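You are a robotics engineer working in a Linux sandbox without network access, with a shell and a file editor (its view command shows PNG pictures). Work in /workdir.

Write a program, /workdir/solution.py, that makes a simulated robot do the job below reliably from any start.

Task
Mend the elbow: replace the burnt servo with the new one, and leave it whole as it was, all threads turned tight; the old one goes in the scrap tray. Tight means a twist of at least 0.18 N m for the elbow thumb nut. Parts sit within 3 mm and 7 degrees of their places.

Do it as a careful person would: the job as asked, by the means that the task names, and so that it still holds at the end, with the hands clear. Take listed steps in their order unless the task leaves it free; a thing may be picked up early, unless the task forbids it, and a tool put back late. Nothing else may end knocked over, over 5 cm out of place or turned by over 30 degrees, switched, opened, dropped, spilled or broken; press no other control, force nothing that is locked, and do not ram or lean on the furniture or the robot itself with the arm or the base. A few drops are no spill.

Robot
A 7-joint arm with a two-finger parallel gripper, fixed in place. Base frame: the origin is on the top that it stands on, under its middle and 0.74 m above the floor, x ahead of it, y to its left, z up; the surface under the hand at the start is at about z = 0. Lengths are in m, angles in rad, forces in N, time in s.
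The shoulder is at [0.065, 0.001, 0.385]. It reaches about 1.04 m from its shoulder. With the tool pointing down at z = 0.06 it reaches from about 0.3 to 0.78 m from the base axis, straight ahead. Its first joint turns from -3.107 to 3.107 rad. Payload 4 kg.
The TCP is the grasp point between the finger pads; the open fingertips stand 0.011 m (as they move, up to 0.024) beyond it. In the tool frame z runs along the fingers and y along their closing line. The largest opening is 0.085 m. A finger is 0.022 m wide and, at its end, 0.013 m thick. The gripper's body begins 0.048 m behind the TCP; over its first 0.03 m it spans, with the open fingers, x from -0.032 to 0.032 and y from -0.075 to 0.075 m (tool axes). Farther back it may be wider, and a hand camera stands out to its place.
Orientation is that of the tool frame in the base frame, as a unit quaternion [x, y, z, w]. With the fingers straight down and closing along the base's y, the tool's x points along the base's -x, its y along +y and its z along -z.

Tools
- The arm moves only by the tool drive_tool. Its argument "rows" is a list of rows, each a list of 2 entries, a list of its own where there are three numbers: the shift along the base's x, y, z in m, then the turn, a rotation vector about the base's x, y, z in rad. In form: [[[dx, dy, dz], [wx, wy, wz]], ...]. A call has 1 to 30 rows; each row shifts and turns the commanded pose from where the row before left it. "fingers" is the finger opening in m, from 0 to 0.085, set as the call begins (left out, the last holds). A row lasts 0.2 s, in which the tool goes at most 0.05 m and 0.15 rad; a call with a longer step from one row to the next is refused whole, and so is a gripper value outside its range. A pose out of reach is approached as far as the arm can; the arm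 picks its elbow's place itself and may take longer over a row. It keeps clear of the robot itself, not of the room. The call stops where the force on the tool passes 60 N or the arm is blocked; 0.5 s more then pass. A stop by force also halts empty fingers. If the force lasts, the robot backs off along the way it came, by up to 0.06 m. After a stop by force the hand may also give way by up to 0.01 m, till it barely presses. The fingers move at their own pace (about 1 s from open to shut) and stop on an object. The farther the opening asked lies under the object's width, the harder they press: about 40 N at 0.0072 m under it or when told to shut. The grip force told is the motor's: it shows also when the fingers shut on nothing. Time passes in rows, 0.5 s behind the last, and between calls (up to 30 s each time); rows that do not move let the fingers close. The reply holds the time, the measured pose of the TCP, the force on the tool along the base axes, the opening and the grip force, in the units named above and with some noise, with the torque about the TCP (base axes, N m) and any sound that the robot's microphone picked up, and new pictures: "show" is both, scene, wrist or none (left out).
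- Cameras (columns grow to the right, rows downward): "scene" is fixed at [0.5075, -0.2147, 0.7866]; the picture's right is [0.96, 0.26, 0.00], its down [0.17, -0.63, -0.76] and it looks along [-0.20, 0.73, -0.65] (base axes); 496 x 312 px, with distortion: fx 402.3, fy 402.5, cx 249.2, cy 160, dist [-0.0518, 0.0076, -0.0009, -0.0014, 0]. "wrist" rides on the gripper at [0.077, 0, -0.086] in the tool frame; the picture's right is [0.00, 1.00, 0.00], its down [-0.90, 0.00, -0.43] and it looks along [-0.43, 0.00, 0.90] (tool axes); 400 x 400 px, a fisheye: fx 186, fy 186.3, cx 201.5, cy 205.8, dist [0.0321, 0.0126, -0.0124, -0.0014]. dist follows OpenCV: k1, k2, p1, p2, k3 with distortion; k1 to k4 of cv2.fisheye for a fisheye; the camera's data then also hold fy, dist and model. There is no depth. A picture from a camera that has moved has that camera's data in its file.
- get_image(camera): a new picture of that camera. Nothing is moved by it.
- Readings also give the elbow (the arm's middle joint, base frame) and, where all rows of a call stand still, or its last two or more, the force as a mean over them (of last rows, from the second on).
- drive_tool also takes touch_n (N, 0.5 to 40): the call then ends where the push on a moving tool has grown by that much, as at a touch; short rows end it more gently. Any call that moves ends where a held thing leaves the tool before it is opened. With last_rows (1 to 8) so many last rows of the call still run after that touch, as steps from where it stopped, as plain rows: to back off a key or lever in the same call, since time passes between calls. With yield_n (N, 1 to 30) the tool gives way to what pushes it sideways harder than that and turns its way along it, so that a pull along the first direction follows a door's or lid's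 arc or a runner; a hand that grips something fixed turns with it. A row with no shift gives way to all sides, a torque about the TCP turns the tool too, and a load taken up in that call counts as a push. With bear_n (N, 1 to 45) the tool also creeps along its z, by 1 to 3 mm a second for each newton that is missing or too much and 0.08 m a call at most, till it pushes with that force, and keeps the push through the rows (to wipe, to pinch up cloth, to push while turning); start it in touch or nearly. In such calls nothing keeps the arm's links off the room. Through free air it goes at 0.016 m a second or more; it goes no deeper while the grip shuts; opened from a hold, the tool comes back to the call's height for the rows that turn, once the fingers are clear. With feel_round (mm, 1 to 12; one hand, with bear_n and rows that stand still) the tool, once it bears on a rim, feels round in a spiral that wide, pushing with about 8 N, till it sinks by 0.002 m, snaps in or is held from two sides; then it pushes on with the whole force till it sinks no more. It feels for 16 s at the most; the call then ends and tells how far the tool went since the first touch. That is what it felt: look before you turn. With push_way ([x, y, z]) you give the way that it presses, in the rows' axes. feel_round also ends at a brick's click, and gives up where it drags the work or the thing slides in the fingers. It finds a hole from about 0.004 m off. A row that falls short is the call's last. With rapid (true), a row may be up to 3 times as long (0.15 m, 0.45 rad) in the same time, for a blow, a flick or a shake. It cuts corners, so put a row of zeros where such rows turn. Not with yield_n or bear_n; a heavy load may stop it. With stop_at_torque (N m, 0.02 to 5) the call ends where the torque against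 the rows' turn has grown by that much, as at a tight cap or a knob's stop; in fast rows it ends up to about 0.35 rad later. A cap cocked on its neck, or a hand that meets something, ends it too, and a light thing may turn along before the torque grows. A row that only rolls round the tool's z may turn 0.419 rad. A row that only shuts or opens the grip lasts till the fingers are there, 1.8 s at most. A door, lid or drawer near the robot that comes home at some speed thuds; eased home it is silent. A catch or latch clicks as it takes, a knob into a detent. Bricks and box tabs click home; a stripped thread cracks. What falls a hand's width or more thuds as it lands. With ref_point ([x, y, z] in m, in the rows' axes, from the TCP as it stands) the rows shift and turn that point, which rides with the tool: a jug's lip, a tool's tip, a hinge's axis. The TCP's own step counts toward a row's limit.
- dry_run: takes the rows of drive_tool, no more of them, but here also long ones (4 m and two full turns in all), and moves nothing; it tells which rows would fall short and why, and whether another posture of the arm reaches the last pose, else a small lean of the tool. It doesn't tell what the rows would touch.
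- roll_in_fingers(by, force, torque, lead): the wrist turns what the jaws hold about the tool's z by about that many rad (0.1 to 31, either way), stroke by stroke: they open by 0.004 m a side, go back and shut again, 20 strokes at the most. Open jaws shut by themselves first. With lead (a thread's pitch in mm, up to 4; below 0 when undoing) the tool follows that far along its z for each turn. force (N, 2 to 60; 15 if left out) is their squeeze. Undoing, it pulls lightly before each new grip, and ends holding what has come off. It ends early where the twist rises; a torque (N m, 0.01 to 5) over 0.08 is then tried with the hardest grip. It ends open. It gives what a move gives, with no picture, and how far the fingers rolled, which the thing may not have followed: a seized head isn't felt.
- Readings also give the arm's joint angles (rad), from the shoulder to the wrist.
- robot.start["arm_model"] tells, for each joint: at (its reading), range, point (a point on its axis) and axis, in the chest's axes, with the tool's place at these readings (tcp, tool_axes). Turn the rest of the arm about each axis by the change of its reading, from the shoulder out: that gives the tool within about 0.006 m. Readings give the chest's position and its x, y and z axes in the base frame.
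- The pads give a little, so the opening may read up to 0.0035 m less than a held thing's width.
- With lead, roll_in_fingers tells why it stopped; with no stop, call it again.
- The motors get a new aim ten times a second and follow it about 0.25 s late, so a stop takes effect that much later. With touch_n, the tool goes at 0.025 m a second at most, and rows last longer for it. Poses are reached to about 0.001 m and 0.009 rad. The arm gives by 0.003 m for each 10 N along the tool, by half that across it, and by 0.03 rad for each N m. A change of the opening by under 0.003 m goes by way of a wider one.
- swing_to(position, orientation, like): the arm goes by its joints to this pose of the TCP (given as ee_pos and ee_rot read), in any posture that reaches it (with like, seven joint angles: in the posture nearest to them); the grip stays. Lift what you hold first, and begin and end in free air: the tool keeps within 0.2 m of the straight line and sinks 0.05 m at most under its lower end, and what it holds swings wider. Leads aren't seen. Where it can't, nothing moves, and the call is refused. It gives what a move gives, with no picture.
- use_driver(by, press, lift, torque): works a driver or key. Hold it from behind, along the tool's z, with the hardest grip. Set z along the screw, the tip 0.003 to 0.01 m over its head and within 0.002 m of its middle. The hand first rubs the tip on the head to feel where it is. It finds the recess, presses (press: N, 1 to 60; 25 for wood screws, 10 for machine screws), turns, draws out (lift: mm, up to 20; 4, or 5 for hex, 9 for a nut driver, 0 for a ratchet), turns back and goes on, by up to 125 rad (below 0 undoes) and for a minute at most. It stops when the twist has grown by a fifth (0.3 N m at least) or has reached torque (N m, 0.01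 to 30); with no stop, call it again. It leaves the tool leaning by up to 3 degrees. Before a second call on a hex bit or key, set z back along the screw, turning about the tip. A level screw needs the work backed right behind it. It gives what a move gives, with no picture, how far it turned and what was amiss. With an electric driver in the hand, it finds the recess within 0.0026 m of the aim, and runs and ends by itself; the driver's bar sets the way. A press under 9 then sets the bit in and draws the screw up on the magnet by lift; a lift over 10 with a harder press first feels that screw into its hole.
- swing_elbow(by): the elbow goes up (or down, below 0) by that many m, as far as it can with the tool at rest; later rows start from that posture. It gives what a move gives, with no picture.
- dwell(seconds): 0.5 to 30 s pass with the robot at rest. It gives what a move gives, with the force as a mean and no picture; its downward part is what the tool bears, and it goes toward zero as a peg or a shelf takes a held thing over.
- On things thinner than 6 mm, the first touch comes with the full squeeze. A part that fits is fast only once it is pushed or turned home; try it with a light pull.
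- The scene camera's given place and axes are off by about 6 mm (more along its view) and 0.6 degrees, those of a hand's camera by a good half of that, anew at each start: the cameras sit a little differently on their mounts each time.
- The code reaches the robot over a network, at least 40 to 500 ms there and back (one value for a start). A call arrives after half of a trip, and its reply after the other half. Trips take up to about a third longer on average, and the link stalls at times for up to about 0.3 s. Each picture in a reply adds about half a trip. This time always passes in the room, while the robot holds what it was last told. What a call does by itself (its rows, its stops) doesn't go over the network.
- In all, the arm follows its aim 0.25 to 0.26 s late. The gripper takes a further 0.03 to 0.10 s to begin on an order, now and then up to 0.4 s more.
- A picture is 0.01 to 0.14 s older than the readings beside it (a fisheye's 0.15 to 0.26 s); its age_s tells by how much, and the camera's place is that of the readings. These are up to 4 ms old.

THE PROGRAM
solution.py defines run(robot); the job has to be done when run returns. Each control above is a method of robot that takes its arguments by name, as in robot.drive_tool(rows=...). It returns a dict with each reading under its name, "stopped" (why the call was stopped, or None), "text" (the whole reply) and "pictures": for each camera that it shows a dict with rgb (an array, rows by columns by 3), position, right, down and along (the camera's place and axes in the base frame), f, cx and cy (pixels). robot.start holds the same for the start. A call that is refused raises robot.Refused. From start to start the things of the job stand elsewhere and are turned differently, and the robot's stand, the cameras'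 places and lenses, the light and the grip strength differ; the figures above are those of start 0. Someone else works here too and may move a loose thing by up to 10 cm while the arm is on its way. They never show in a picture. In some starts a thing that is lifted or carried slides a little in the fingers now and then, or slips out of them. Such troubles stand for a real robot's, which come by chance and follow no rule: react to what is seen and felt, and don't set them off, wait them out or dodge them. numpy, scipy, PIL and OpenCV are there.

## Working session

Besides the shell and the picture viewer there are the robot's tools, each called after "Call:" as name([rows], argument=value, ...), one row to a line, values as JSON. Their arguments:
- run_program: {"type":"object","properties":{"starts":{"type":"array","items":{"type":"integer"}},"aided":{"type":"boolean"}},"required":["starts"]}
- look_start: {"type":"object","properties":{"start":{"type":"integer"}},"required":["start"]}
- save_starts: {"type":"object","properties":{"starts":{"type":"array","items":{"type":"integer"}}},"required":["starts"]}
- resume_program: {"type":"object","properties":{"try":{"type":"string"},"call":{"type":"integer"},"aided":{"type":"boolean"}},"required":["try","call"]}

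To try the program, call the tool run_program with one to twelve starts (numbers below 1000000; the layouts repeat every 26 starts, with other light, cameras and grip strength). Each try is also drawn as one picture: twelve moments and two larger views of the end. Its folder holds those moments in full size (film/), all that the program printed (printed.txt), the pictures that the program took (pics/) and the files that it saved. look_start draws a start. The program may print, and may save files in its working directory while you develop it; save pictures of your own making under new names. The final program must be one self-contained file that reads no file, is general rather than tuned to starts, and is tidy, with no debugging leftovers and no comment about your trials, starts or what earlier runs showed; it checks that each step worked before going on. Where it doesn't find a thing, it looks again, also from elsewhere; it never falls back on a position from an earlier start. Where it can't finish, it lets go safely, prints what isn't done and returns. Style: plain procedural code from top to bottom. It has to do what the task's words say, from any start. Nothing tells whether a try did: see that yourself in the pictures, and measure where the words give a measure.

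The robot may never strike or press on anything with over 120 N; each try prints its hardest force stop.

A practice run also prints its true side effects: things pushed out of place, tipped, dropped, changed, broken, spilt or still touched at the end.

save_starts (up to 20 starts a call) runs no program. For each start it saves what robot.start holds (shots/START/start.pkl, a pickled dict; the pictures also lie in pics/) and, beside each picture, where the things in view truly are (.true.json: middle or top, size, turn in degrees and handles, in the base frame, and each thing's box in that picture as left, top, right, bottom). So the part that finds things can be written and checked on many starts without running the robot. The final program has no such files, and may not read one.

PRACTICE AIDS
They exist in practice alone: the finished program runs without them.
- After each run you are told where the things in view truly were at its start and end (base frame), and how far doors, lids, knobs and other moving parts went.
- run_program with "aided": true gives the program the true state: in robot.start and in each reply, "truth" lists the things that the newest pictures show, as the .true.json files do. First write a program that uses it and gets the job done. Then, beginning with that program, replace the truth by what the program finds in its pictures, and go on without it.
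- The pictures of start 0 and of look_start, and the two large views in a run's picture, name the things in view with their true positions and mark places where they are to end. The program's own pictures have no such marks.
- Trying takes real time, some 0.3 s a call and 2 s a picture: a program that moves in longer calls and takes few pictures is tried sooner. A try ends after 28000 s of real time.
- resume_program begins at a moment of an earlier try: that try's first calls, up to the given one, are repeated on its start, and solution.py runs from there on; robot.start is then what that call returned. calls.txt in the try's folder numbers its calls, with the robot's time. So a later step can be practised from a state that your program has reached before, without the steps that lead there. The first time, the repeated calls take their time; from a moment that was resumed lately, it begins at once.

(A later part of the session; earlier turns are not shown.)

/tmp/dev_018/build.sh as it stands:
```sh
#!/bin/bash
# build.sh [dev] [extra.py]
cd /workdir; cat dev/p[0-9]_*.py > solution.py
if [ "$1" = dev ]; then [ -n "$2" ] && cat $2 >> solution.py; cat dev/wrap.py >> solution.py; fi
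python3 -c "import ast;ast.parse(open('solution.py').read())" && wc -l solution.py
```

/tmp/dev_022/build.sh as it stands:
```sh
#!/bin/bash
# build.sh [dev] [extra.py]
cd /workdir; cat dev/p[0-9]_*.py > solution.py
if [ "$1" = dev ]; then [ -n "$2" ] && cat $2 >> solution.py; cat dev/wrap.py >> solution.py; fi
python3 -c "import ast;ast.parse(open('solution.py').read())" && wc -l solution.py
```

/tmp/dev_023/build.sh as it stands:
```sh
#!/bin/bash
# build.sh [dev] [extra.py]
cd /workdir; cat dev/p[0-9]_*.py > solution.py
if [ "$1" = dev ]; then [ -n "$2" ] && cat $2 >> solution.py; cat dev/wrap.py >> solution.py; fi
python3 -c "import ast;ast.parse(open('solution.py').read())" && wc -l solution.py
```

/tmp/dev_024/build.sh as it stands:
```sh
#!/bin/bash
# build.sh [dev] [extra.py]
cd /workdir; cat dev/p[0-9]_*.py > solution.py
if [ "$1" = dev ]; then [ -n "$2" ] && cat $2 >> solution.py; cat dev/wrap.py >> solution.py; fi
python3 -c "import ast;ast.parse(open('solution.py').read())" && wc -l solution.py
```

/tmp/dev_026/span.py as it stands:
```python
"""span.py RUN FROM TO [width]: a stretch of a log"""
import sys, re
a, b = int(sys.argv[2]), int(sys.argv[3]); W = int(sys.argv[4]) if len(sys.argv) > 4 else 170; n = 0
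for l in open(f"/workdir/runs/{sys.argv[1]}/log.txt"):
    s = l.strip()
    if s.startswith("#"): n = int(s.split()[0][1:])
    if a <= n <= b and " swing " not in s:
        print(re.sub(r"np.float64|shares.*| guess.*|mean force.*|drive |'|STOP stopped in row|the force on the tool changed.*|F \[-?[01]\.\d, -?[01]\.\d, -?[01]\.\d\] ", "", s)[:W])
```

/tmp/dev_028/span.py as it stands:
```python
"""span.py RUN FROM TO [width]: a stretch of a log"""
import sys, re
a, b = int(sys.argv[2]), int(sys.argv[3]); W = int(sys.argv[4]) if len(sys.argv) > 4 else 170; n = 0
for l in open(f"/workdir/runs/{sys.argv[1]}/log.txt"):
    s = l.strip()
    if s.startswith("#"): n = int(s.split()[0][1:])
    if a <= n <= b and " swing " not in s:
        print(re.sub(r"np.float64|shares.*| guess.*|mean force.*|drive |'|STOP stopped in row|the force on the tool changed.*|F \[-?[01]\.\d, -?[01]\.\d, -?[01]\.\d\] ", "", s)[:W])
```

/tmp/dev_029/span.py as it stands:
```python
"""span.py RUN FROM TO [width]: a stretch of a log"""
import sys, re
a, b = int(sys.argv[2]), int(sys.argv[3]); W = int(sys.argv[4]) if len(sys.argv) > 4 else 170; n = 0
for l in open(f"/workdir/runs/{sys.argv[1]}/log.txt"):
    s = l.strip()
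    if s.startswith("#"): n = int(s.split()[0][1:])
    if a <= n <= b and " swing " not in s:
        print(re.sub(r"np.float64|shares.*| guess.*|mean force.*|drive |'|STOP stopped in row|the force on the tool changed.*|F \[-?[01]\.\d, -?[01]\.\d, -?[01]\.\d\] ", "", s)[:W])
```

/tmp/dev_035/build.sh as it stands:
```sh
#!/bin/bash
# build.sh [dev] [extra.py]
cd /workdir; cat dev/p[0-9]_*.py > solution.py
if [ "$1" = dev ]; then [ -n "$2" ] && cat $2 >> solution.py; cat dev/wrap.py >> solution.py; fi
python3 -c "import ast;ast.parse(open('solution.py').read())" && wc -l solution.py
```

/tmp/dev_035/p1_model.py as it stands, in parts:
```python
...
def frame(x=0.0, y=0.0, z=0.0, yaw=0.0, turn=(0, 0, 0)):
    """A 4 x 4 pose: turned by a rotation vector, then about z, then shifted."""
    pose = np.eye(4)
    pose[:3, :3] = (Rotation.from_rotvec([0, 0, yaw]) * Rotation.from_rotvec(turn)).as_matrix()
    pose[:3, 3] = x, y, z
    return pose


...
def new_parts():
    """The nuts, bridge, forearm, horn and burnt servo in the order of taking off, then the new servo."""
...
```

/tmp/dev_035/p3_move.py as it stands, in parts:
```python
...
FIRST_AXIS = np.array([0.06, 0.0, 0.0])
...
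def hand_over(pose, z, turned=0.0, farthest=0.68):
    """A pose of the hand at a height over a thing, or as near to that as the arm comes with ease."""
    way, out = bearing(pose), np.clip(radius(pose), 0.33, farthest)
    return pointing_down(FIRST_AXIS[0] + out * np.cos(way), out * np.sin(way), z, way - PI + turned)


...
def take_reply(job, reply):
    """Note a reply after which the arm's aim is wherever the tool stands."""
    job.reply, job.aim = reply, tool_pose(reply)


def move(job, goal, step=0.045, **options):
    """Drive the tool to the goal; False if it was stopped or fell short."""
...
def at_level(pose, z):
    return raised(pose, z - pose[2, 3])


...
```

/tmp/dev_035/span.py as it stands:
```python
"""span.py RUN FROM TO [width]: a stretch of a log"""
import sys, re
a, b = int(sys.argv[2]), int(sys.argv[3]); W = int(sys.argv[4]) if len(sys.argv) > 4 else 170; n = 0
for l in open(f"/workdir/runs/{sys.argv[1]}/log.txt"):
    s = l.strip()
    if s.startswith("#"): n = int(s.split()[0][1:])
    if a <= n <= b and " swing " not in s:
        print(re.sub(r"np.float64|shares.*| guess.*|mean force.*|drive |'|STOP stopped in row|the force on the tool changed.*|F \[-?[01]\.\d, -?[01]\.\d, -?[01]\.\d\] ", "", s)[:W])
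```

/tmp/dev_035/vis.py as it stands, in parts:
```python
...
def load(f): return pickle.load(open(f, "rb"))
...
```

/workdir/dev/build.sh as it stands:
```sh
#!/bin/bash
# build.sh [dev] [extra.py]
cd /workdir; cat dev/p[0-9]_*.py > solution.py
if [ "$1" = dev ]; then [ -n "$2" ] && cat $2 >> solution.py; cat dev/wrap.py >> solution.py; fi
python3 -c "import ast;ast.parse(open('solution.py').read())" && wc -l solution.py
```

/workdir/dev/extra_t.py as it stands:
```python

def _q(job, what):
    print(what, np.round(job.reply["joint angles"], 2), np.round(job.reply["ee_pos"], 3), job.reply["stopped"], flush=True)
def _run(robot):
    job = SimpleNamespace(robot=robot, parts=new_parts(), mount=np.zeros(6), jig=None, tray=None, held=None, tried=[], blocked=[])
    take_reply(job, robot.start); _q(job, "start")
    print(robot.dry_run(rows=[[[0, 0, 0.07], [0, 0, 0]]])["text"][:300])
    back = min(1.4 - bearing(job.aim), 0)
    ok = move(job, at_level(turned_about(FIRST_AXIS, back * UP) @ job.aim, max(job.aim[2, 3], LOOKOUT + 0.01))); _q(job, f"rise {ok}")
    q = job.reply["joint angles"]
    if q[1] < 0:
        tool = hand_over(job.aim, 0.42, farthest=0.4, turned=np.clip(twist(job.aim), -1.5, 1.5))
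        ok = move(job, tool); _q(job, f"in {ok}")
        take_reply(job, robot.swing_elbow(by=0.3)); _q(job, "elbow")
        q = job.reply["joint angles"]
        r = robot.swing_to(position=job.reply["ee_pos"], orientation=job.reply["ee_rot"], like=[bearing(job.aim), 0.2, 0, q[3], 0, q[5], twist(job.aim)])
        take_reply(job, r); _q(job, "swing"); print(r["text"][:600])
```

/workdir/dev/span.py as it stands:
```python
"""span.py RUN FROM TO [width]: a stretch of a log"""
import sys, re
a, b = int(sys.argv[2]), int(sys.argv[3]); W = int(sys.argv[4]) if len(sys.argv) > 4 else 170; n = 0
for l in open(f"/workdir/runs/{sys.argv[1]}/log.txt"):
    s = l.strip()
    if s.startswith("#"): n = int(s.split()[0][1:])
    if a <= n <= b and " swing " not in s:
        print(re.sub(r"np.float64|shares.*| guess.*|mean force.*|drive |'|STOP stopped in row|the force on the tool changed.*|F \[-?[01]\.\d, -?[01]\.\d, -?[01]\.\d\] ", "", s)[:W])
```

Call:
run_program(starts=[207,1087,1091,215,1023], aided=true)

```text
start 207: the program ran to its end; ended at 2 s after 2 calls; force stops 0; side effects: none; picture: runs/043_start207/film.png
truly, at the start (base frame, m): new servo middle [0.117, 0.251, 0.022], turned -174.0 degrees; forearm link middle [0.34, 0.416, 0.083], turned 45.0 degrees; bearing bridge middle [0.294, 0.371, 0.089], turned 45.0 degrees; elbow thumb nut middle [0.33, 0.335, 0.102], turned 45.0 degrees; elbow thumb nut middle [0.259, 0.406, 0.102], turned 45.0 degrees; burnt servo middle [0.286, 0.363, 0.044], turned 45.0 degrees; scrap top [0.473, 0.593, 0.004], turned 66.0 degrees; elbow leaflet middle [0.089, 0.574, 0.133], turned 26.0 degrees
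truly, at the end (base frame, m): new servo middle [0.117, 0.251, 0.022], turned -174.0 degrees; forearm link middle [0.34, 0.416, 0.083], turned 45.0 degrees; bearing bridge middle [0.294, 0.371, 0.089], turned 45.0 degrees; elbow thumb nut middle [0.33, 0.335, 0.102], turned 45.0 degrees; elbow thumb nut middle [0.259, 0.406, 0.102], turned 45.0 degrees; burnt servo middle [0.286, 0.363, 0.044], turned 45.0 degrees; scrap top [0.473, 0.593, 0.004], turned 66.0 degrees; elbow leaflet middle [0.089, 0.574, 0.133], turned 26.0 degrees
Stopped, as the hand can't rise. Not done: put the burnt servo in the scrap tray; fit the new servo; fit the horn; fit the forearm; fit the bridge; fit the back nut; fit the front nut.
calls 2 cpu 1

start 1087: the program ran to its end; ended at 1378 s after 296 calls; force stops 0; side effects: none; picture: runs/043_start1087/film.png
truly, at the start (base frame, m): new servo middle [0.03, 0.319, 0.022], turned -142.0 degrees; forearm link middle [0.34, 0.416, 0.083], turned 45.0 degrees; bearing bridge middle [0.294, 0.371, 0.089], turned 45.0 degrees; elbow thumb nut middle [0.33, 0.335, 0.102], turned 45.0 degrees; elbow thumb nut middle [0.259, 0.406, 0.102], turned 45.0 degrees; burnt servo middle [0.286, 0.363, 0.044], turned 45.0 degrees; scrap top [0.46, 0.611, 0.004], turned 62.0 degrees; elbow leaflet middle [0.062, 0.564, 0.133], turned 52.0 degrees
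truly, at the end (base frame, m): new servo middle [0.286, 0.363, 0.044], turned 45.0 degrees; forearm link middle [0.34, 0.417, 0.083], turned 45.0 degrees; bearing bridge middle [0.294, 0.371, 0.089], turned 45.0 degrees; elbow thumb nut middle [0.33, 0.335, 0.102], turned -81.0 degrees; elbow thumb nut middle [0.259, 0.406, 0.102], turned 36.0 degrees; burnt servo middle [0.46, 0.612, 0.026], turned -119.0 degrees; scrap top [0.46, 0.611, 0.004], turned 62.0 degrees; scrap tray middle [0.46, 0.611, 0.018], turned 62.0 degrees; output flange middle [0.655, 0.632, 0.029], turned 58.0 degrees; elbow leaflet middle [0.062, 0.564, 0.133], turned 52.0 degrees
Done: the new servo is in, both nuts are tight, and the burnt servo is in the tray.
calls 296 cpu 87

start 1091: the program ran to its end; ended at 1481 s after 343 calls; force stops 0; side effects: none; picture: runs/043_start1091/film.png
truly, at the start (base frame, m): new servo middle [0.117, 0.251, 0.022], turned -174.0 degrees; forearm link middle [0.34, 0.416, 0.083], turned 45.0 degrees; bearing bridge middle [0.294, 0.371, 0.089], turned 45.0 degrees; elbow thumb nut middle [0.33, 0.335, 0.102], turned 45.0 degrees; elbow thumb nut middle [0.259, 0.406, 0.102], turned 45.0 degrees; burnt servo middle [0.286, 0.363, 0.044], turned 45.0 degrees; scrap top [0.473, 0.593, 0.004], turned 66.0 degrees; elbow leaflet middle [0.089, 0.574, 0.133], turned 26.0 degrees
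truly, at the end (base frame, m): new servo middle [0.287, 0.363, 0.044], turned 45.0 degrees; forearm link middle [0.341, 0.416, 0.083], turned 45.0 degrees; bearing bridge middle [0.294, 0.371, 0.089], turned 45.0 degrees; elbow thumb nut middle [0.33, 0.335, 0.102], turned 176.0 degrees; elbow thumb nut middle [0.259, 0.406, 0.102], turned 19.0 degrees; burnt servo middle [0.469, 0.593, 0.026], turned -114.0 degrees; scrap top [0.473, 0.593, 0.004], turned 66.0 degrees; scrap tray middle [0.473, 0.593, 0.018], turned 66.0 degrees; output flange middle [0.655, 0.632, 0.029], turned 58.0 degrees; elbow leaflet middle [0.089, 0.574, 0.133], turned 26.0 degrees
Done: the new servo is in, both nuts are tight, and the burnt servo is in the tray.
calls 343 cpu 113

start 215: the program ran to its end; ended at 1528 s after 463 calls; force stops 0; side effects: none; picture: runs/043_start215/film.png
truly, at the start (base frame, m): new servo middle [0.358, -0.052, 0.022], turned 120.0 degrees; servo horn middle [0.506, 0.158, 0.069], turned 45.0 degrees; forearm link middle [0.552, 0.204, 0.083], turned 45.0 degrees; bearing bridge middle [0.506, 0.158, 0.089], turned 45.0 degrees; elbow thumb nut middle [0.542, 0.123, 0.102], turned 45.0 degrees; elbow thumb nut middle [0.471, 0.194, 0.102], turned 45.0 degrees; burnt servo middle [0.499, 0.151, 0.044], turned 45.0 degrees; scrap top [0.664, 0.393, 0.004], turned 67.0 degrees
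truly, at the end (base frame, m): new servo middle [0.499, 0.151, 0.044], turned 45.0 degrees; servo horn middle [0.507, 0.159, 0.069], turned 45.0 degrees; forearm link middle [0.552, 0.205, 0.083], turned 46.0 degrees; bearing bridge middle [0.507, 0.159, 0.089], turned 45.0 degrees; elbow thumb nut middle [0.542, 0.123, 0.102], turned 78.0 degrees; elbow thumb nut middle [0.471, 0.194, 0.102], turned 172.0 degrees; burnt servo middle [0.604, 0.326, 0.012], turned -109.0 degrees; scrap top [0.668, 0.401, 0.004], turned 64.0 degrees; elbow leaflet middle [0.344, 0.459, 0.133], turned 49.0 degrees; scrap tray middle [0.668, 0.401, 0.018], turned 64.0 degrees
Going over it once more, as the scrap tray can't be reached.
n.py", line 1614, in check_tray
    if not confirm(job, part, [look(job)]):
           ~~~~~~~^^^^^^^^^^^^^^^^^^^^^^^^
  File "solution.py", line 1743, in g
    try: res = fn(job, *a, **k)
               ~~^^^^^^^^^^^^^^
  File "solution.py", line 865, in confirm
    pose, share = measure(job, part, views, part.pose if pose is None else pose)
                  ~~~~~~~^^^^^^^^^^^^^^^^^^^^^^^^^^^^^^^^^^^^^^^^^^^^^^^^^^^^^^^
  File "solution.py", line 845, in measure
    if tilt(pose) > 0.1:
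       ~~~~^^^^^^
  File "solution.py", line 50, in tilt
    return np.arccos(np.clip(pose[..., 2, 2], -1, 1))
                             ~~~~^^^^^^^^^^^
TypeError: 'NoneType' object is not subscriptable

calls 463 cpu 131

start 1023: the program ran to its end; ended at 816 s after 342 calls; force stops 0; side effects: none; picture: runs/043_start1023/film.png
truly, at the start (base frame, m): new servo middle [0.326, 0.039, 0.022], turned -101.0 degrees; forearm link middle [0.552, 0.204, 0.083], turned 45.0 degrees; bearing bridge middle [0.506, 0.158, 0.089], turned 45.0 degrees; elbow thumb nut middle [0.542, 0.123, 0.102], turned 45.0 degrees; elbow thumb nut middle [0.471, 0.194, 0.102], turned 45.0 degrees; burnt servo middle [0.499, 0.151, 0.044], turned 45.0 degrees; scrap top [0.67, 0.441, 0.004], turned 25.0 degrees
truly, at the end (base frame, m): new servo middle [0.326, 0.039, 0.022], turned -101.0 degrees; servo horn middle [0.608, 0.076, 0.01], turned -2.0 degrees; forearm link middle [0.305, -0.167, 0.012], turned -91.0 degrees; bearing bridge middle [0.442, -0.076, 0.005], turned -45.0 degrees; elbow thumb nut middle [0.555, 0.023, 0.008], turned 134.0 degrees; elbow thumb nut middle [0.661, 0.128, 0.008], turned -26.0 degrees; burnt servo middle [0.588, 0.286, 0.034], turned 125.0 degrees; scrap top [0.67, 0.441, 0.004], turned 25.0 degrees; scrap tray middle [0.67, 0.441, 0.018], turned 25.0 degrees; elbow leaflet middle [0.303, 0.338, 0.133], turned 43.0 degrees; output flange middle [0.867, 0.42, 0.029], turned 58.0 degrees
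Going over it once more, as there is no room on the bench for the forearm.
Stopped, as the scrap tray can't be reached. Not done: put the burnt servo in the scrap tray; fit the new servo; fit the horn; fit the forearm; fit the bridge; fit the back nut; fit the front nut.
calls 342 cpu 120
```

```bash
cd /workdir; sed -i 's/^def _run(robot)/def run(robot)/' dev/extra_t.py; dev/build.sh dev dev/extra_t.py
```

```text
1770 solution.py
```

Call:
run_program(starts=[207,215,1023], aided=true)

```text
start 207: the program ran to its end; ended at 2 s after 2 calls; force stops 0; side effects: none; picture: runs/044_start207/film.png
truly, at the start (base frame, m): new servo middle [0.117, 0.251, 0.022], turned -174.0 degrees; forearm link middle [0.34, 0.416, 0.083], turned 45.0 degrees; bearing bridge middle [0.294, 0.371, 0.089], turned 45.0 degrees; elbow thumb nut middle [0.33, 0.335, 0.102], turned 45.0 degrees; elbow thumb nut middle [0.259, 0.406, 0.102], turned 45.0 degrees; burnt servo middle [0.286, 0.363, 0.044], turned 45.0 degrees; scrap top [0.473, 0.593, 0.004], turned 66.0 degrees; elbow leaflet middle [0.089, 0.574, 0.133], turned 26.0 degrees
truly, at the end (base frame, m): new servo middle [0.117, 0.251, 0.022], turned -174.0 degrees; forearm link middle [0.34, 0.416, 0.083], turned 45.0 degrees; bearing bridge middle [0.294, 0.371, 0.089], turned 45.0 degrees; elbow thumb nut middle [0.33, 0.335, 0.102], turned 45.0 degrees; elbow thumb nut middle [0.259, 0.406, 0.102], turned 45.0 degrees; burnt servo middle [0.286, 0.363, 0.044], turned 45.0 degrees; scrap top [0.473, 0.593, 0.004], turned 66.0 degrees; elbow leaflet middle [0.089, 0.574, 0.133], turned 26.0 degrees
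start [ 1.61  0.49 -0.16  1.62  0.08  1.04  1.35] [-0.01   0.46   0.288] None
every row is in reach
rise True [ 1.37  0.41 -0.04  1.5   0.02  1.23  1.41] [0.139 0.457 0.358] None
calls 2 cpu 1

start 215: the program ran to its end; ended at 18 s after 6 calls; force stops 0; side effects: none; picture: runs/044_start215/film.png
truly, at the start (base frame, m): new servo middle [0.358, -0.052, 0.022], turned 120.0 degrees; servo horn middle [0.506, 0.158, 0.069], turned 45.0 degrees; forearm link middle [0.552, 0.204, 0.083], turned 45.0 degrees; bearing bridge middle [0.506, 0.158, 0.089], turned 45.0 degrees; elbow thumb nut middle [0.542, 0.123, 0.102], turned 45.0 degrees; elbow thumb nut middle [0.471, 0.194, 0.102], turned 45.0 degrees; burnt servo middle [0.499, 0.151, 0.044], turned 45.0 degrees; scrap top [0.664, 0.393, 0.004], turned 67.0 degrees
truly, at the end (base frame, m): new servo middle [0.358, -0.052, 0.022], turned 120.0 degrees; servo horn middle [0.506, 0.158, 0.069], turned 45.0 degrees; forearm link middle [0.552, 0.204, 0.083], turned 45.0 degrees; bearing bridge middle [0.506, 0.158, 0.089], turned 45.0 degrees; elbow thumb nut middle [0.542, 0.123, 0.102], turned 45.0 degrees; elbow thumb nut middle [0.471, 0.194, 0.102], turned 45.0 degrees; burnt servo middle [0.499, 0.151, 0.044], turned 45.0 degrees; scrap top [0.664, 0.393, 0.004], turned 67.0 degrees
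start [ 2.09 -0.76  1.4   1.75  0.74  1.56  2.38] [ 0.434 -0.021  0.386] None
every row is in reach
rise True [ 2.09 -0.76  1.4   1.75  0.74  1.56  2.38] [ 0.434 -0.021  0.386] None
in True [ 2.47 -0.18  2.47  1.66  0.12  1.34 -1.57] [ 0.434 -0.02   0.418] None
elbow [ 2.47 -0.18  2.47  1.66  0.12  1.34 -1.57] [ 0.434 -0.02   0.418] None
swing [-0.07  0.17 -0.02  1.64  0.    1.34 -1.5 ] [ 0.434 -0.02   0.418] None
t: 18.1
ee_pos: [0.4344, -0.0203, 0.4179]
ee_rot: [0.714, -0.7, 0.0, 0.0]
contact_force: [0.3, -0.2, 0.4]
wrist_torque: [0.02, 0.05, 0.01]
gripper_width: 0.0851
grip_force: 0.0
joint angles: [-0.072, 0.166, -0.017, 1.637, 0.003, 1.339, -1.496]
elbow: [0.1278, -0.0097, 0.7995]
chest position: [-0.0, -0.0001, 0.3849]
chest axes: [[1.0, 0.0, 0.0], [0.0, 1.0, 0.0], [0.0, 0.0, 1.0]]
calls 6 cpu 1

start 1023: the program ran to its end; ended at 18 s after 6 calls; force stops 0; side effects: none; picture: runs/044_start1023/film.png
truly, at the start (base frame, m): new servo middle [0.326, 0.039, 0.022], turned -101.0 degrees; forearm link middle [0.552, 0.204, 0.083], turned 45.0 degrees; bearing bridge middle [0.506, 0.158, 0.089], turned 45.0 degrees; elbow thumb nut middle [0.542, 0.123, 0.102], turned 45.0 degrees; elbow thumb nut middle [0.471, 0.194, 0.102], turned 45.0 degrees; burnt servo middle [0.499, 0.151, 0.044], turned 45.0 degrees; scrap top [0.67, 0.441, 0.004], turned 25.0 degrees
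truly, at the end (base frame, m): new servo middle [0.326, 0.039, 0.022], turned -101.0 degrees; forearm link middle [0.552, 0.204, 0.083], turned 45.0 degrees; bearing bridge middle [0.506, 0.158, 0.089], turned 45.0 degrees; elbow thumb nut middle [0.542, 0.123, 0.102], turned 45.0 degrees; elbow thumb nut middle [0.471, 0.194, 0.102], turned 45.0 degrees; burnt servo middle [0.499, 0.151, 0.044], turned 45.0 degrees; scrap top [0.67, 0.441, 0.004], turned 25.0 degrees
start [ 2.15 -0.79  1.41  1.76  0.78  1.55  2.32] [ 0.44  -0.007  0.375] None
every row is in reach
rise True [ 2.15 -0.79  1.41  1.76  0.78  1.55  2.32] [ 0.44  -0.007  0.375] None
in True [ 2.51 -0.2   2.47  1.63  0.13  1.35 -1.58] [ 0.44  -0.007  0.422] None
elbow [ 2.51 -0.2   2.47  1.63  0.13  1.35 -1.58] [ 0.44  -0.007  0.422] None
swing [-0.02  0.18  0.01  1.61 -0.    1.35 -1.49] [ 0.441 -0.007  0.422] None
t: 17.9
ee_pos: [0.4406, -0.0069, 0.4216]
ee_rot: [0.725, -0.688, 0.0, 0.0]
contact_force: [0.1, 0.0, 0.6]
wrist_torque: [0.01, 0.0, -0.01]
gripper_width: 0.085
grip_force: 0.1
joint angles: [-0.017, 0.176, 0.007, 1.613, -0.002, 1.354, -1.494]
elbow: [0.1353, -0.0054, 0.7997]
chest position: [-0.0, 0.0001, 0.385]
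chest axes: [[1.0, 0.0, 0.0], [0.0, 1.0, 0.0], [0.0, 0.0, 1.0]]
calls 6 cpu 1
```

```bash
cd /workdir; cat > /tmp/post2.py <<'E'
import pickle,glob,numpy as np,json
np.set_printoptions(suppress=True,precision=2,linewidth=200)
R=[]
for f in sorted(glob.glob('shots/*/start.pkl'),key=lambda s:int(s.split('/')[1])):
    T=[]
    for c in ('scene','wrist'):
        t=json.load(open(f.replace('start.pkl',f'pics/000_{c}.true.json')))
        T+=t if isinstance(t,list) else t.get('things',t)
    c=[x['centre'] for x in T if x['name']=='new servo']
    t=[x['top'] for x in T if x['name']=='scrap']
    s=int(f.split('/')[1])
    if c: R.append((s,np.arctan2(c[0][1],c[0][0]-.06),np.hypot(c[0][1],c[0][0]-.06), np.hypot(t[0][1],t[0][0]-.06) if t else np.nan))
R=np.array(R); print(len(R))
print(R[np.argsort(-R[:,1])[:8]]); print(R[np.argsort(R[:,1])[:4]]); print(R[np.argsort(R[:,2])[:8]]); print(R[np.argsort(-np.nan_to_num(R[:,3]))[:5]])
E
python3 /tmp/post2.py; python3 dev/odd.py 035 150 | grep -v "^> " | awk '/=====/{skip=($2 ~ /215|207/)} !skip' | head -150
```

```text
148
[[  13.      1.68    0.32    0.69]
 [  39.      1.68    0.32    0.69]
 [1001.      1.68    0.32    0.69]
 [1027.      1.68    0.32    0.69]
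 [1053.      1.68    0.32    0.69]
 [1079.      1.68    0.32    0.69]
 [1009.      1.66    0.32    0.73]
 [  21.      1.66    0.32    0.73]]
[[   8.     -1.73    0.29    0.75]
 [  34.     -1.73    0.29    0.75]
 [1048.     -1.73    0.29    0.75]
 [1022.     -1.73    0.29    0.75]]
[[  24.     -0.99    0.23    0.7 ]
 [1012.     -0.99    0.23    0.7 ]
 [1064.     -0.99    0.23    0.7 ]
 [1038.     -0.99    0.23    0.7 ]
 [1090.     -0.99    0.23    0.7 ]
 [ 259.      1.35    0.26    0.72]
 [ 181.      1.35    0.26    0.72]
 [ 207.      1.35    0.26    0.72]]
[[   5.     -1.65    0.31    0.83]
 [  31.     -1.65    0.31    0.83]
 [1045.     -1.65    0.31    0.83]
 [1019.     -1.65    0.31    0.83]
 [1071.     -1.65    0.31    0.83]]
===== 035_start205
     #114 t627 drive 7  (151.3 142.3 108.9 y179.8 t0.3) F [-0.6, -0.1, 0.1] w0.0 q7 -0.22 el 0.65 STOP stopped in row 7: the held thing left the tool; the 
    #114 > note_loss horn
    #116 > find horn
    #138 < find horn None (-59.5 204.0 12.7 y-135.4 t83.9) TRUE (-51.4 211.6 13.8 y-44.8 t0.1) tilt 82 shares [0.46, 0.47, 0.49, 0.46, 0.89, 0.89, 0.7, 0.68, 0
    #161 > find horn
    #176 < find horn None (145.9 167.9 -1.0 y92.6 t0.1) TRUE (146.1 169.1 -0.1 y-86.8 t0.1) tilt 0 shares [0.88, 0.87, 0.88, 0.89, 0.41, 0.4, 0.39, 0.36, 0.36,
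    #176 < grasp False grip [ 5.2  9.4 21.1] [ -5.8 -56.7] (124.8 208.6 134.2 y43.3 t84.0)  shares [0.88] 0.89
    #269 < confirm bridge False (60.4 150.2 -0.0 y45.1 t0.0) TRUE (66.9 157.5 -0.1 y57.2 t0.1) tilt 0 shares [0.35]
    #269 < search bridge True (66.5 156.7 -0.0 y57.2 t0.1) TRUE (66.9 157.5 -0.1 y57.2 t0.1) tilt 0 shares [0.9, 0.54, 0.56, 0.46]
    #342 > find_tray
===== 035_start206
    #286 > find_tray
===== 035_start208
     #31 t267 drive 19  (-73.2 -119.7 149.9 y-96.2 t0.1) F [0.5, -0.2, 0.1] w0.0 q7 0.95 el 0.73  heard: thud
     #32 t268 drive 2  (-73.5 -119.9 148.9 y-96.2 t0.1) F [-0.1, -0.1, -0.1] w0.0 q7 0.94 el 0.73 STOP stopped in row 1: the held thing left the tool; the 
    #32 > note_loss front nut
    #34 > find front nut
    #48 < find front nut None (-64.0 -113.0 0.0 y-72.3 t0.0) TRUE (-64.1 -112.2 0.6 y-111.8 t0.0) tilt 0 shares [0.9, 0.9, 0.92, 0.92, 0.36, 0.35, 0.39, 0.41,
    #151 < confirm burnt servo False (338.5 107.5 4.0 y-144.6 t0.0) TRUE (332.4 102.8 3.7 y-144.8 t0.0) tilt 0 shares [0.36, 0.38]
    #166 < insert False (-197.7 41.9 -0.1 y-176.4 t0.1)
    #166 > put_down new servo
    #322 > find_tray
===== 035_start209
    #286 > find_tray
===== 035_start210
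    #287 > find_tray
===== 035_start211
    #283 > find_tray
===== 035_start212
    #287 > find_tray
===== 035_start213
    #141 < confirm burnt servo False (362.5 58.3 4.0 y12.1 t0.0) TRUE (354.9 59.1 4.2 y16.2 t0.0) tilt 0 shares [0.43]
    #178 < insert True (-12.6 -0.2 22.9 y-0.2 t0.2)
     #217 t836 drive 3  (58.7 -138.7 145.3 y180.0 t0.3) F [-1.3, -0.5, -0.8] w0.0 q7 0.73 el 0.59  heard: thud
     #218 t837 drive 4  (60.2 -138.3 146.6 y-179.9 t0.3) F [0.8, -1.1, -0.3] w0.0 q7 0.73 el 0.59 STOP stopped in row 1: the held thing left the tool; the 
    #218 < insert False (59.7 -138.2 120.7 y-0.2 t0.2)
    #218 > put_down forearm
    #218 > note_loss forearm
    #220 > find forearm
    #230 < find forearm None (44.1 -167.7 -0.6 y7.5 t0.0) TRUE (42.9 -167.7 -0.0 y7.2 t0.0) tilt 0 shares [0.69, 0.9, 0.91, 0.66, 0.4, 0.43, 0.32, 0.3, 0.53, 0
    #238 < confirm forearm False (43.7 -167.4 -0.6 y7.4 t0.0) TRUE (101.5 -131.5 0.0 y7.2 t0.0) tilt 0 shares [0.11]
    #239 > find forearm
    #249 < find forearm None (102.7 -131.7 -0.6 y7.5 t0.0) TRUE (101.5 -131.5 0.0 y7.2 t0.0) tilt 0 shares [0.89, 0.68, 0.65, 0.9, 0.36, 0.34, 0.36, 0.36, 0.53
    #249 < grasp False grip [ 0.  -0.  25.5] [-0.  0.] (78.0 -144.0 146.4 y-157.8 t0.2)  shares [0.89] 0.91
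    #349 > find_tray
===== 035_start214
    #287 > find_tray
===== 035_start216
    #197 < grasp False grip [ 0.   0.  25.5] [-0.  0.] (195.0 110.9 59.7 y-0.0 t0.2)  shares [0.92] 0
    #273 < confirm back nut False (240.0 150.1 -0.0 y118.8 t0.0) TRUE (188.1 163.8 0.0 y-67.1 t0.1) tilt 0 shares [0.0]
    #273 < search back nut True (187.6 162.8 0.0 y116.5 t0.1) TRUE (188.1 163.8 0.0 y-67.1 t0.1) tilt 0 shares [0.9, 0.24]
    #274 < grasp False grip [-0.   0.  26.5] [-0. -0.] (240.6 150.8 118.8 y118.5 t0.2)  shares [0.9] 0.24
    #303 > find_tray
```

```bash
cd /workdir; cat > dev/extra_t.py <<'E'

def _q(job, what):
    print(what, np.round(job.reply["joint angles"], 2), np.round(job.reply["ee_pos"], 3), np.round(job.reply["elbow"], 3), (job.reply["stopped"] or "")[:140], flush=True)
def run(robot):
    job = SimpleNamespace(robot=robot, parts=new_parts(), mount=np.zeros(6), jig=None, tray=None, held=None, tried=[], blocked=[])
    take_reply(job, robot.start); _q(job, "start")
    ok = move(job, at_level(job.aim, 0.36)); _q(job, f"rise {ok}")
    ok = move(job, at_level(job.aim, 0.36)); _q(job, f"again {ok}")
    ok = move(job, at_level(job.aim, 0.36), step=0.01); _q(job, f"slow {ok}")
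    take_reply(job, robot.swing_elbow(by=-0.01)); _q(job, "elbow")
    ok = move(job, at_level(job.aim, 0.36)); _q(job, f"again {ok}")
    for b in (1.5, 1.6, 1.7, 1.8, 1.9, 2.0):
        for r in (0.45, 0.33):
            ok = move(job, hand_over(frame(*FIRST_AXIS, yaw=b) @ frame(r), 0.36)); _q(job, f"{b} {r} {ok}")
E
dev/build.sh dev dev/extra_t.py
```

```text
1767 solution.py
```

Call:
run_program(starts=[207], aided=true)

```text
start 207: the program ran to its end; ended at 28 s after 17 calls; force stops 0; side effects: none; picture: runs/045_start207/film.png
truly, at the start (base frame, m): new servo middle [0.117, 0.251, 0.022], turned -174.0 degrees; forearm link middle [0.34, 0.416, 0.083], turned 45.0 degrees; bearing bridge middle [0.294, 0.371, 0.089], turned 45.0 degrees; elbow thumb nut middle [0.33, 0.335, 0.102], turned 45.0 degrees; elbow thumb nut middle [0.259, 0.406, 0.102], turned 45.0 degrees; burnt servo middle [0.286, 0.363, 0.044], turned 45.0 degrees; scrap top [0.473, 0.593, 0.004], turned 66.0 degrees; elbow leaflet middle [0.089, 0.574, 0.133], turned 26.0 degrees
truly, at the end (base frame, m): new servo middle [0.117, 0.251, 0.022], turned -174.0 degrees; forearm link middle [0.34, 0.416, 0.083], turned 45.0 degrees; bearing bridge middle [0.294, 0.371, 0.089], turned 45.0 degrees; elbow thumb nut middle [0.33, 0.335, 0.102], turned 45.0 degrees; elbow thumb nut middle [0.259, 0.406, 0.102], turned 45.0 degrees; burnt servo middle [0.286, 0.363, 0.044], turned 45.0 degrees; scrap top [0.473, 0.593, 0.004], turned 66.0 degrees; elbow leaflet middle [0.089, 0.574, 0.133], turned 26.0 degrees
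start [ 1.61  0.49 -0.16  1.62  0.08  1.04  1.35] [-0.01   0.46   0.288] [0.055 0.199 0.756] 
rise False [ 1.61  0.49 -0.16  1.62  0.09  1.04  1.35] [-0.01   0.459  0.288] [0.055 0.199 0.756] stopped in row 1: the arm was blocked (arm near the robot's body); the commanded pose is now the measured one
again False [ 1.61  0.49 -0.16  1.62  0.09  1.04  1.34] [-0.01   0.46   0.289] [0.055 0.199 0.756] stopped in row 1: the arm was blocked (arm near the robot's body); the commanded pose is now the measured one
slow False [ 1.61  0.47 -0.17  1.6   0.09  1.08  1.34] [-0.01   0.459  0.301] [0.059 0.191 0.758] stopped in row 3: the arm was blocked (arm near the robot's body); the commanded pose is now the measured one
elbow [ 1.45  0.5  -0.41  1.59  0.22  1.09  1.23] [-0.01   0.459  0.301] [0.091 0.195 0.756] 
again True [ 1.44  0.45 -0.43  1.48  0.19  1.25  1.25] [-0.01   0.46   0.359] [0.09  0.179 0.763] 
1.5 0.45 True [ 1.44  0.38 -0.08  1.54  0.03  1.22 -0.03] [0.09  0.448 0.36 ] [0.084 0.15  0.775] 
1.5 0.33 True [ 1.4   0.1  -0.11  1.91  0.02  1.12 -0.01] [0.084 0.328 0.36 ] [0.079 0.043 0.804] 
1.6 0.45 True [ 1.52  0.38 -0.11  1.54  0.05  1.22 -0.04] [0.049 0.452 0.36 ] [0.076 0.157 0.776] 
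1.6 0.33 True [ 1.46  0.11 -0.15  1.9   0.02  1.13 -0.02] [0.051 0.329 0.36 ] [0.07  0.043 0.804] 
1.7 0.45 True [ 1.5   0.39 -0.29  1.52  0.12  1.24 -0.11] [0.003 0.446 0.362] [0.077 0.159 0.772] 
1.7 0.33 True [ 1.41  0.13 -0.32  1.9   0.04  1.13 -0.06] [0.016 0.326 0.358] [0.072 0.046 0.8  ] 
1.8 0.45 True [ 1.49  0.42 -0.45  1.53  0.19  1.24 -0.18] [-0.043  0.438  0.359] [0.08  0.168 0.772] 
1.8 0.33 False [ 1.49  0.42 -0.45  1.53  0.19  1.24 -0.18] [-0.043  0.438  0.359] [0.08  0.168 0.771] stopped in row 1: the arm was blocked (arm near the robot's body); the commanded pose is now the measured one
1.9 0.45 True [ 1.5   0.44 -0.59  1.53  0.25  1.25 -0.23] [-0.087  0.426  0.359] [0.079 0.175 0.768] 
1.9 0.33 True [ 1.16  0.19 -0.85  1.88  0.16  1.14 -0.17] [-0.046  0.312  0.359] [0.094 0.063 0.798] 
2.0 0.45 True [ 1.47  0.49 -0.8   1.51  0.36  1.29 -0.31] [-0.123  0.411  0.362] [0.087 0.194 0.755] 
2.0 0.33 True [ 1.03  0.3  -1.19  1.87  0.29  1.18 -0.32] [-0.076  0.303  0.362] [0.13  0.095 0.793] 
calls 17 cpu 1
```

```bash
cd /workdir; python3 dev/span.py 043_start215 170 300 190 | grep -v " dry " | head -120
```

```text
#170 t712 1 {show: wrist} (134.8 28.9 139.4 y101.2 t0.7) w44.7 q7 -1.80 el 0.44
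< sight_tray True (276.1 56.5 0.0 y21.6 t0.1) [0.46, 0.47]
#171 t713 4  (134.9 28.9 139.4 y101.2 t0.7) w44.7 q7 -1.80 el 0.44  out of reach, approached as far as the arm can: row 1 (row 1: joint 1 at its end (1 is at the shoulder); short by 0.036 m 
#172 t714 1 {show: wrist} (134.8 28.9 139.4 y101.2 t0.7) w44.7 q7 -1.80 el 0.44
< sight_tray True (276.1 56.5 0.0 y21.5 t0.1) [0.45, 0.47]
#173 t715 4  (134.9 28.9 139.4 y101.2 t0.7) w44.7 q7 -1.80 el 0.44  out of reach, approached as far as the arm can: row 1 (row 1: joint 1 at its end (1 is at the shoulder); short by 0.036 m 
#174 t716 1 {show: wrist} (134.8 28.9 139.4 y101.2 t0.7) w44.7 q7 -1.80 el 0.44
< sight_tray True (276.1 56.5 0.0 y21.5 t0.1) [0.45, 0.47]
< RuntimeError the scrap tray cant be reached
< RuntimeError the scrap tray cant be reached
> stand_back burnt servo
> put_down burnt servo
< free_spot burnt servo None
< free_spot burnt servo None
< free_spot burnt servo None
< RuntimeError there is no room on the bench for the burnt servo
#235 t751 30 {touch_n: 3} (135.7 26.8 120.6 y101.2 t0.7) w44.7 q7 -1.80 el 0.44  7: 
#236 t752 1 {fingers: 0.062} (135.7 26.8 120.5 y101.2 t0.8) w61.9 q7 -1.80 el 0.44  
#237 t755 5  (135.0 27.8 170.5 y100.8 t0.7) w61.9 q7 -1.78 el 0.48
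#238 t756 2  (135.0 26.2 170.3 y100.8 t0.8) w61.9 q7 -1.78 el 0.48  out of reach, approached as far as the arm can: row 1 (row 1: joint 1 at its end (1 is at the shoulder); short by 0.041 m 
> take_off front nut
> take_off back nut
> take_off bridge
> take_off forearm
> take_off horn
> take_off front nut
> take_off back nut
> take_off bridge
> take_off forearm
> take_off horn
> scrap burnt servo
> grasp burnt servo
#240 t758 1 {fingers: 0.062} (135.0 26.2 170.3 y100.8 t0.8) w61.9 q7 -1.78 el 0.48  
#241 t759 1  (134.8 26.3 180.6 y100.7 t0.8) w61.9 q7 -1.77 el 0.49
#242 t760 1  (135.9 25.2 181.3 y101.2 t0.4) w61.9 q7 -1.78 el 0.49
#244 t762 1 {show: wrist} (135.9 25.3 181.3 y101.2 t0.4) w61.9 q7 -1.78 el 0.49
< confirm burnt servo False (136.2 26.8 79.1 y11.2 t0.2) TRUE (187.3 48.2 11.9 y-45.3 t0.1) tilt 90 
< search burnt servo False (136.2 26.8 79.1 y11.2 t0.2) TRUE (187.3 48.2 11.9 y-45.3 t0.1) tilt 90 
#245 t764 2  (135.2 25.9 203.3 y101.2 t0.5) w61.9 q7 -1.77 el 0.50  out of reach, approached as far as the arm can: row 1 (row 1: joint 1 at its end (1 is at the shoulder); short by 0.008 m 
> find burnt servo
#246 t765 1  (133.8 24.2 219.5 y101.3 t0.5) w61.9 q7 -1.75 el 0.51
#247 t766 9  (133.9 24.2 219.8 y107.7 t0.5) w61.9 q7 -1.62 el 0.53  out of reach, approached as far as the arm can: row 2 (row 2: joint 1 at its end (1 is at the shoulder); short by 0.002 m 
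#248 t767 3  (133.6 22.9 253.7 y107.6 t1.1) w61.9 q7 -1.60 el 0.54  out of reach, approached as far as the arm can: row 1 (row 1: joint 1 at its end (1 is at the shoulder); short by 0.011 m 
#249 t768 3  (132.9 21.8 272.8 y107.6 t1.5) w61.9 q7 -1.60 el 0.55  out of reach, approached as far as the arm can: row 1 (row 1: joint 1 at its end (1 is at the shoulder); short by 0.01 m a
#250 t769 2  (132.9 20.4 283.0 y107.7 t1.3) w61.9 q7 -1.58 el 0.56  out of reach, approached as far as the arm can: row 1 (row 1: joint 1 at its end (1 is at the shoulder); short by 0.029 m 
#251 t770 2  (131.8 19.8 301.5 y107.2 t1.5) w61.9 q7 -1.57 el 0.57  out of reach, approached as far as the arm can: row 1 (row 1: joint 1 at its end (1 is at the shoulder); short by 0.015 m 
#252 t771 2  (129.8 19.3 324.6 y107.2 t2.1) w61.9 q7 -1.57 el 0.57  out of reach, approached as far as the arm can: row 2 (row 2: joint 1 at its end (1 is at the shoulder); short by 0.024 m 
#253 t772 1  (129.0 17.8 334.7 y107.2 t2.4) w61.9 q7 -1.56 el 0.57  out of reach, approached as far as the arm can: row 1 (row 1: joint 1 at its end (1 is at the shoulder); short by 0.016 m 
#254 t773 1  (129.0 16.6 343.0 y106.7 t2.5) w61.9 q7 -1.55 el 0.58  out of reach, approached as far as the arm can: row 1 (row 1: joint 1 at its end (1 is at the shoulder); short by 0.008 m 
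#255 t776 9  (-238.5 -67.3 344.4 y124.3 t0.4) w61.9 q7 -1.21 el 0.59
#257 t780 1 {show: wrist} (-238.0 -67.1 344.5 y124.3 t0.3) w61.9 q7 -0.21 el 0.80
< glimpse burnt servo (171.4 51.4 22.4 y-52.2 t89.9)
> look_round burnt servo
#258 t784 11  (113.0 15.8 345.1 y51.0 t0.2) w61.9 q7 -2.51 el 0.60  out of reach, approached as far as the arm can: row 11 (row 11: joint 1 at its end (1 is at the shoulder); short by 0.031 
#259 t785 16  (115.5 15.6 346.1 y54.5 t0.2) w61.9 q7 -2.48 el 0.58  out of reach, approached as far as the arm can: row 1 (row 1: joint 1 at its end (1 is at the shoulder); short by 0.005 m 
#260 t786 30  (117.0 16.6 346.3 y65.1 t0.7) w61.9 q7 -2.24 el 0.61  out of reach, approached as far as the arm can: row 2 (row 2: joint 1 at its end (1 is at the shoulder); short by 0.003 m 
#261 t787 2  (118.4 19.9 345.7 y79.3 t0.8) w61.9 q7 -2.00 el 0.61
< glimpse burnt servo (200.8 68.6 16.2 y-161.4 t89.9)
> look_round burnt servo
#262 t789 5  (118.3 19.8 345.7 y79.2 t0.8) w61.9 q7 -2.00 el 0.61  out of reach, approached as far as the arm can: row 1 (row 1: joint 1 at its end (1 is at the shoulder); short by 0.013 m a
#263 t790 12  (119.6 19.1 346.2 y80.2 t1.3) w61.9 q7 -1.99 el 0.60  out of reach, approached as far as the arm can: row 1 (row 1: joint 1 at its end (1 is at the shoulder); short by 0.009 m 
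#264 t790 29  (120.1 18.2 346.3 y83.5 t1.3) w61.9 q7 -1.92 el 0.61  out of reach, approached as far as the arm can: row 1 (row 1: joint 1 at its end (1 is at the shoulder); short by 0.004 m 
#265 t791 1  (119.8 18.0 350.3 y83.5 t1.3) w61.9 q7 -1.93 el 0.60
#266 t796 18  (-239.3 -66.5 351.6 y-144.9 t0.2) w61.9 q7 0.40 el 0.60
#268 t800 1 {show: wrist} (-239.2 -65.5 351.0 y-145.1 t0.2) w61.9 q7 1.36 el 0.80
< glimpse burnt servo None
< glimpse burnt servo (-15.0 -35.0 34.4 y-17.6 t90.0)
> look_round burnt servo
#269 t802 8  (-14.4 3.2 350.0 y-90.2 t0.5) w61.9 q7 1.51 el 0.72
#271 t806 4  (-15.1 5.3 183.8 y-89.8 t0.2) w61.9 q7 1.46 el 0.69
#272 t808 2 {touch_n: 4} (-13.9 4.8 143.7 y-89.8 t0.2) w61.9 q7 1.38 el 0.66
#273 t809 1 {show: wrist} (-13.9 4.7 144.1 y-89.8 t0.2) w61.9 q7 1.38 el 0.66
#274 t810 1  (-14.2 5.2 152.2 y-90.0 t0.2) w61.9 q7 1.38 el 0.67
#275 t814 17  (19.0 -56.3 153.3 y149.8 t0.3) w61.9 q7 -0.52 el 0.65
#277 t816 1 {show: wrist} (19.0 -55.7 153.3 y149.9 t0.3) w61.9 q7 -0.42 el 0.66
#278 t821 17  (-49.5 -53.7 152.3 y29.3 t0.2) w61.9 q7 -2.56 el 0.68
#280 t823 1 {touch_n: 4} (-49.5 -55.5 144.5 y29.4 t0.2) w61.9 q7 -2.35 el 0.70
#281 t824 1 {show: wrist} (-49.6 -55.6 144.8 y29.5 t0.2) w61.9 q7 -2.35 el 0.70
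< pose_from burnt servo None  TRUE (187.3 48.2 11.9 y-45.3 t0.1) tilt 90 [[0.76, 169.81]]
#282 t844 5  (-47.6 -56.8 350.2 y29.4 t0.1) w61.9 q7 -2.32 el 0.76
#283 t846 5  (-238.3 -68.2 350.1 y34.3 t0.3) w61.9 q7 -1.67 el 0.80
#284 t847 1 {show: wrist} (-238.0 -67.9 349.4 y34.3 t0.3) w61.9 q7 -1.68 el 0.80
< glimpse burnt servo (232.9 118.6 22.4 y109.3 t89.9)
> look_round burnt servo
#285 t850 11  (100.9 51.3 351.0 y47.9 t0.3) w61.9 q7 -2.67 el 0.61  out of reach, approached as far as the arm can: row 9 (row 9: joint 1 at its end (1 is at the shoulder); short by 0.027 m 
#286 t851 18  (102.1 50.9 351.1 y48.4 t0.3) w61.9 q7 -2.67 el 0.60  out of reach, approached as far as the arm can: row 1 (row 1: joint 1 at its end (1 is at the shoulder); short by 0.009 m 
#287 t852 30  (103.7 50.5 351.5 y52.0 t0.8) w61.9 q7 -2.62 el 0.59  out of reach, approached as far as the arm can: row 1 (row 1: joint 1 at its end (1 is at the shoulder); short by 0.004 m 
#288 t854 3  (105.3 52.1 352.0 y59.1 t1.1) w61.9 q7 -2.43 el 0.63  out of reach, approached as far as the arm can: row 2 (row 2: joint 1 at its end (1 is at the shoulder); short by 0.007 m a
< glimpse burnt servo None
#289 t855 14  (109.7 43.5 351.8 y73.3 t1.2) w61.9 q7 -2.16 el 0.62  out of reach, approached as far as the arm can: row 3 (row 3: joint 1 at its end (1 is at the shoulder); short by 0.003 m 
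#290 t857 24  (113.1 35.7 350.9 y102.5 t1.4) w61.9 q7 -1.68 el 0.59  out of reach, approached as far as the arm can: row 5 (row 5: joint 1 at its end (1 is at the shoulder); short by 0.003 m
#291 t858 5  (117.6 25.8 351.2 y95.4 t1.3) w61.9 q7 -1.72 el 0.62  out of reach, approached as far as the arm can: row 2 (row 2: joint 1 at its end (1 is at the shoulder); short by 0.004 m a
< RuntimeError the burnt servo is nowhere to be seen
< RuntimeError the burnt servo is nowhere to be seen
< RuntimeError the burnt servo is nowhere to be seen
> put_on new servo
> grasp new servo
#293 t860 1 {fingers: 0.062} (117.6 26.4 351.3 y95.4 t1.3) w61.9 q7 -1.72 el 0.62  
#294 t863 10  (-253.3 -44.3 350.7 y165.9 t0.5) w61.9 q7 -0.64 el 0.56
#296 t868 5  (-252.1 -43.8 142.0 y165.7 t0.2) w61.9 q7 -0.10 el 0.73
#297 t870 2 {touch_n: 4} (-253.5 -43.4 102.2 y165.7 t0.1) w61.9 q7 -0.29 el 0.71
#298 t871 1 {show: wrist} (-253.6 -43.3 102.3 y165.7 t0.1) w61.9 q7 -0.29 el 0.71
< confirm new servo False (-253.3 -44.2 0.0 y75.6 t0.1) TRUE (-330.1 -31.8 0.0 y72.7 t0.1) tilt 0 
< search new servo True (-330.1 -31.5 -0.0 y72.7 t0.1) TRUE (-330.1 -31.8 0.0 y72.7 t0.1) tilt 0 
#299 t873 2  (-252.6 -44.3 163.1 y165.7 t0.1) w61.9 q7 -0.07 el 0.74
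< grasp False grip [ 0.  0. 42.] [-0.  0.] (-252.6 -44.4 121.1 y75.7 t0.1)  
> grasp new servo
```

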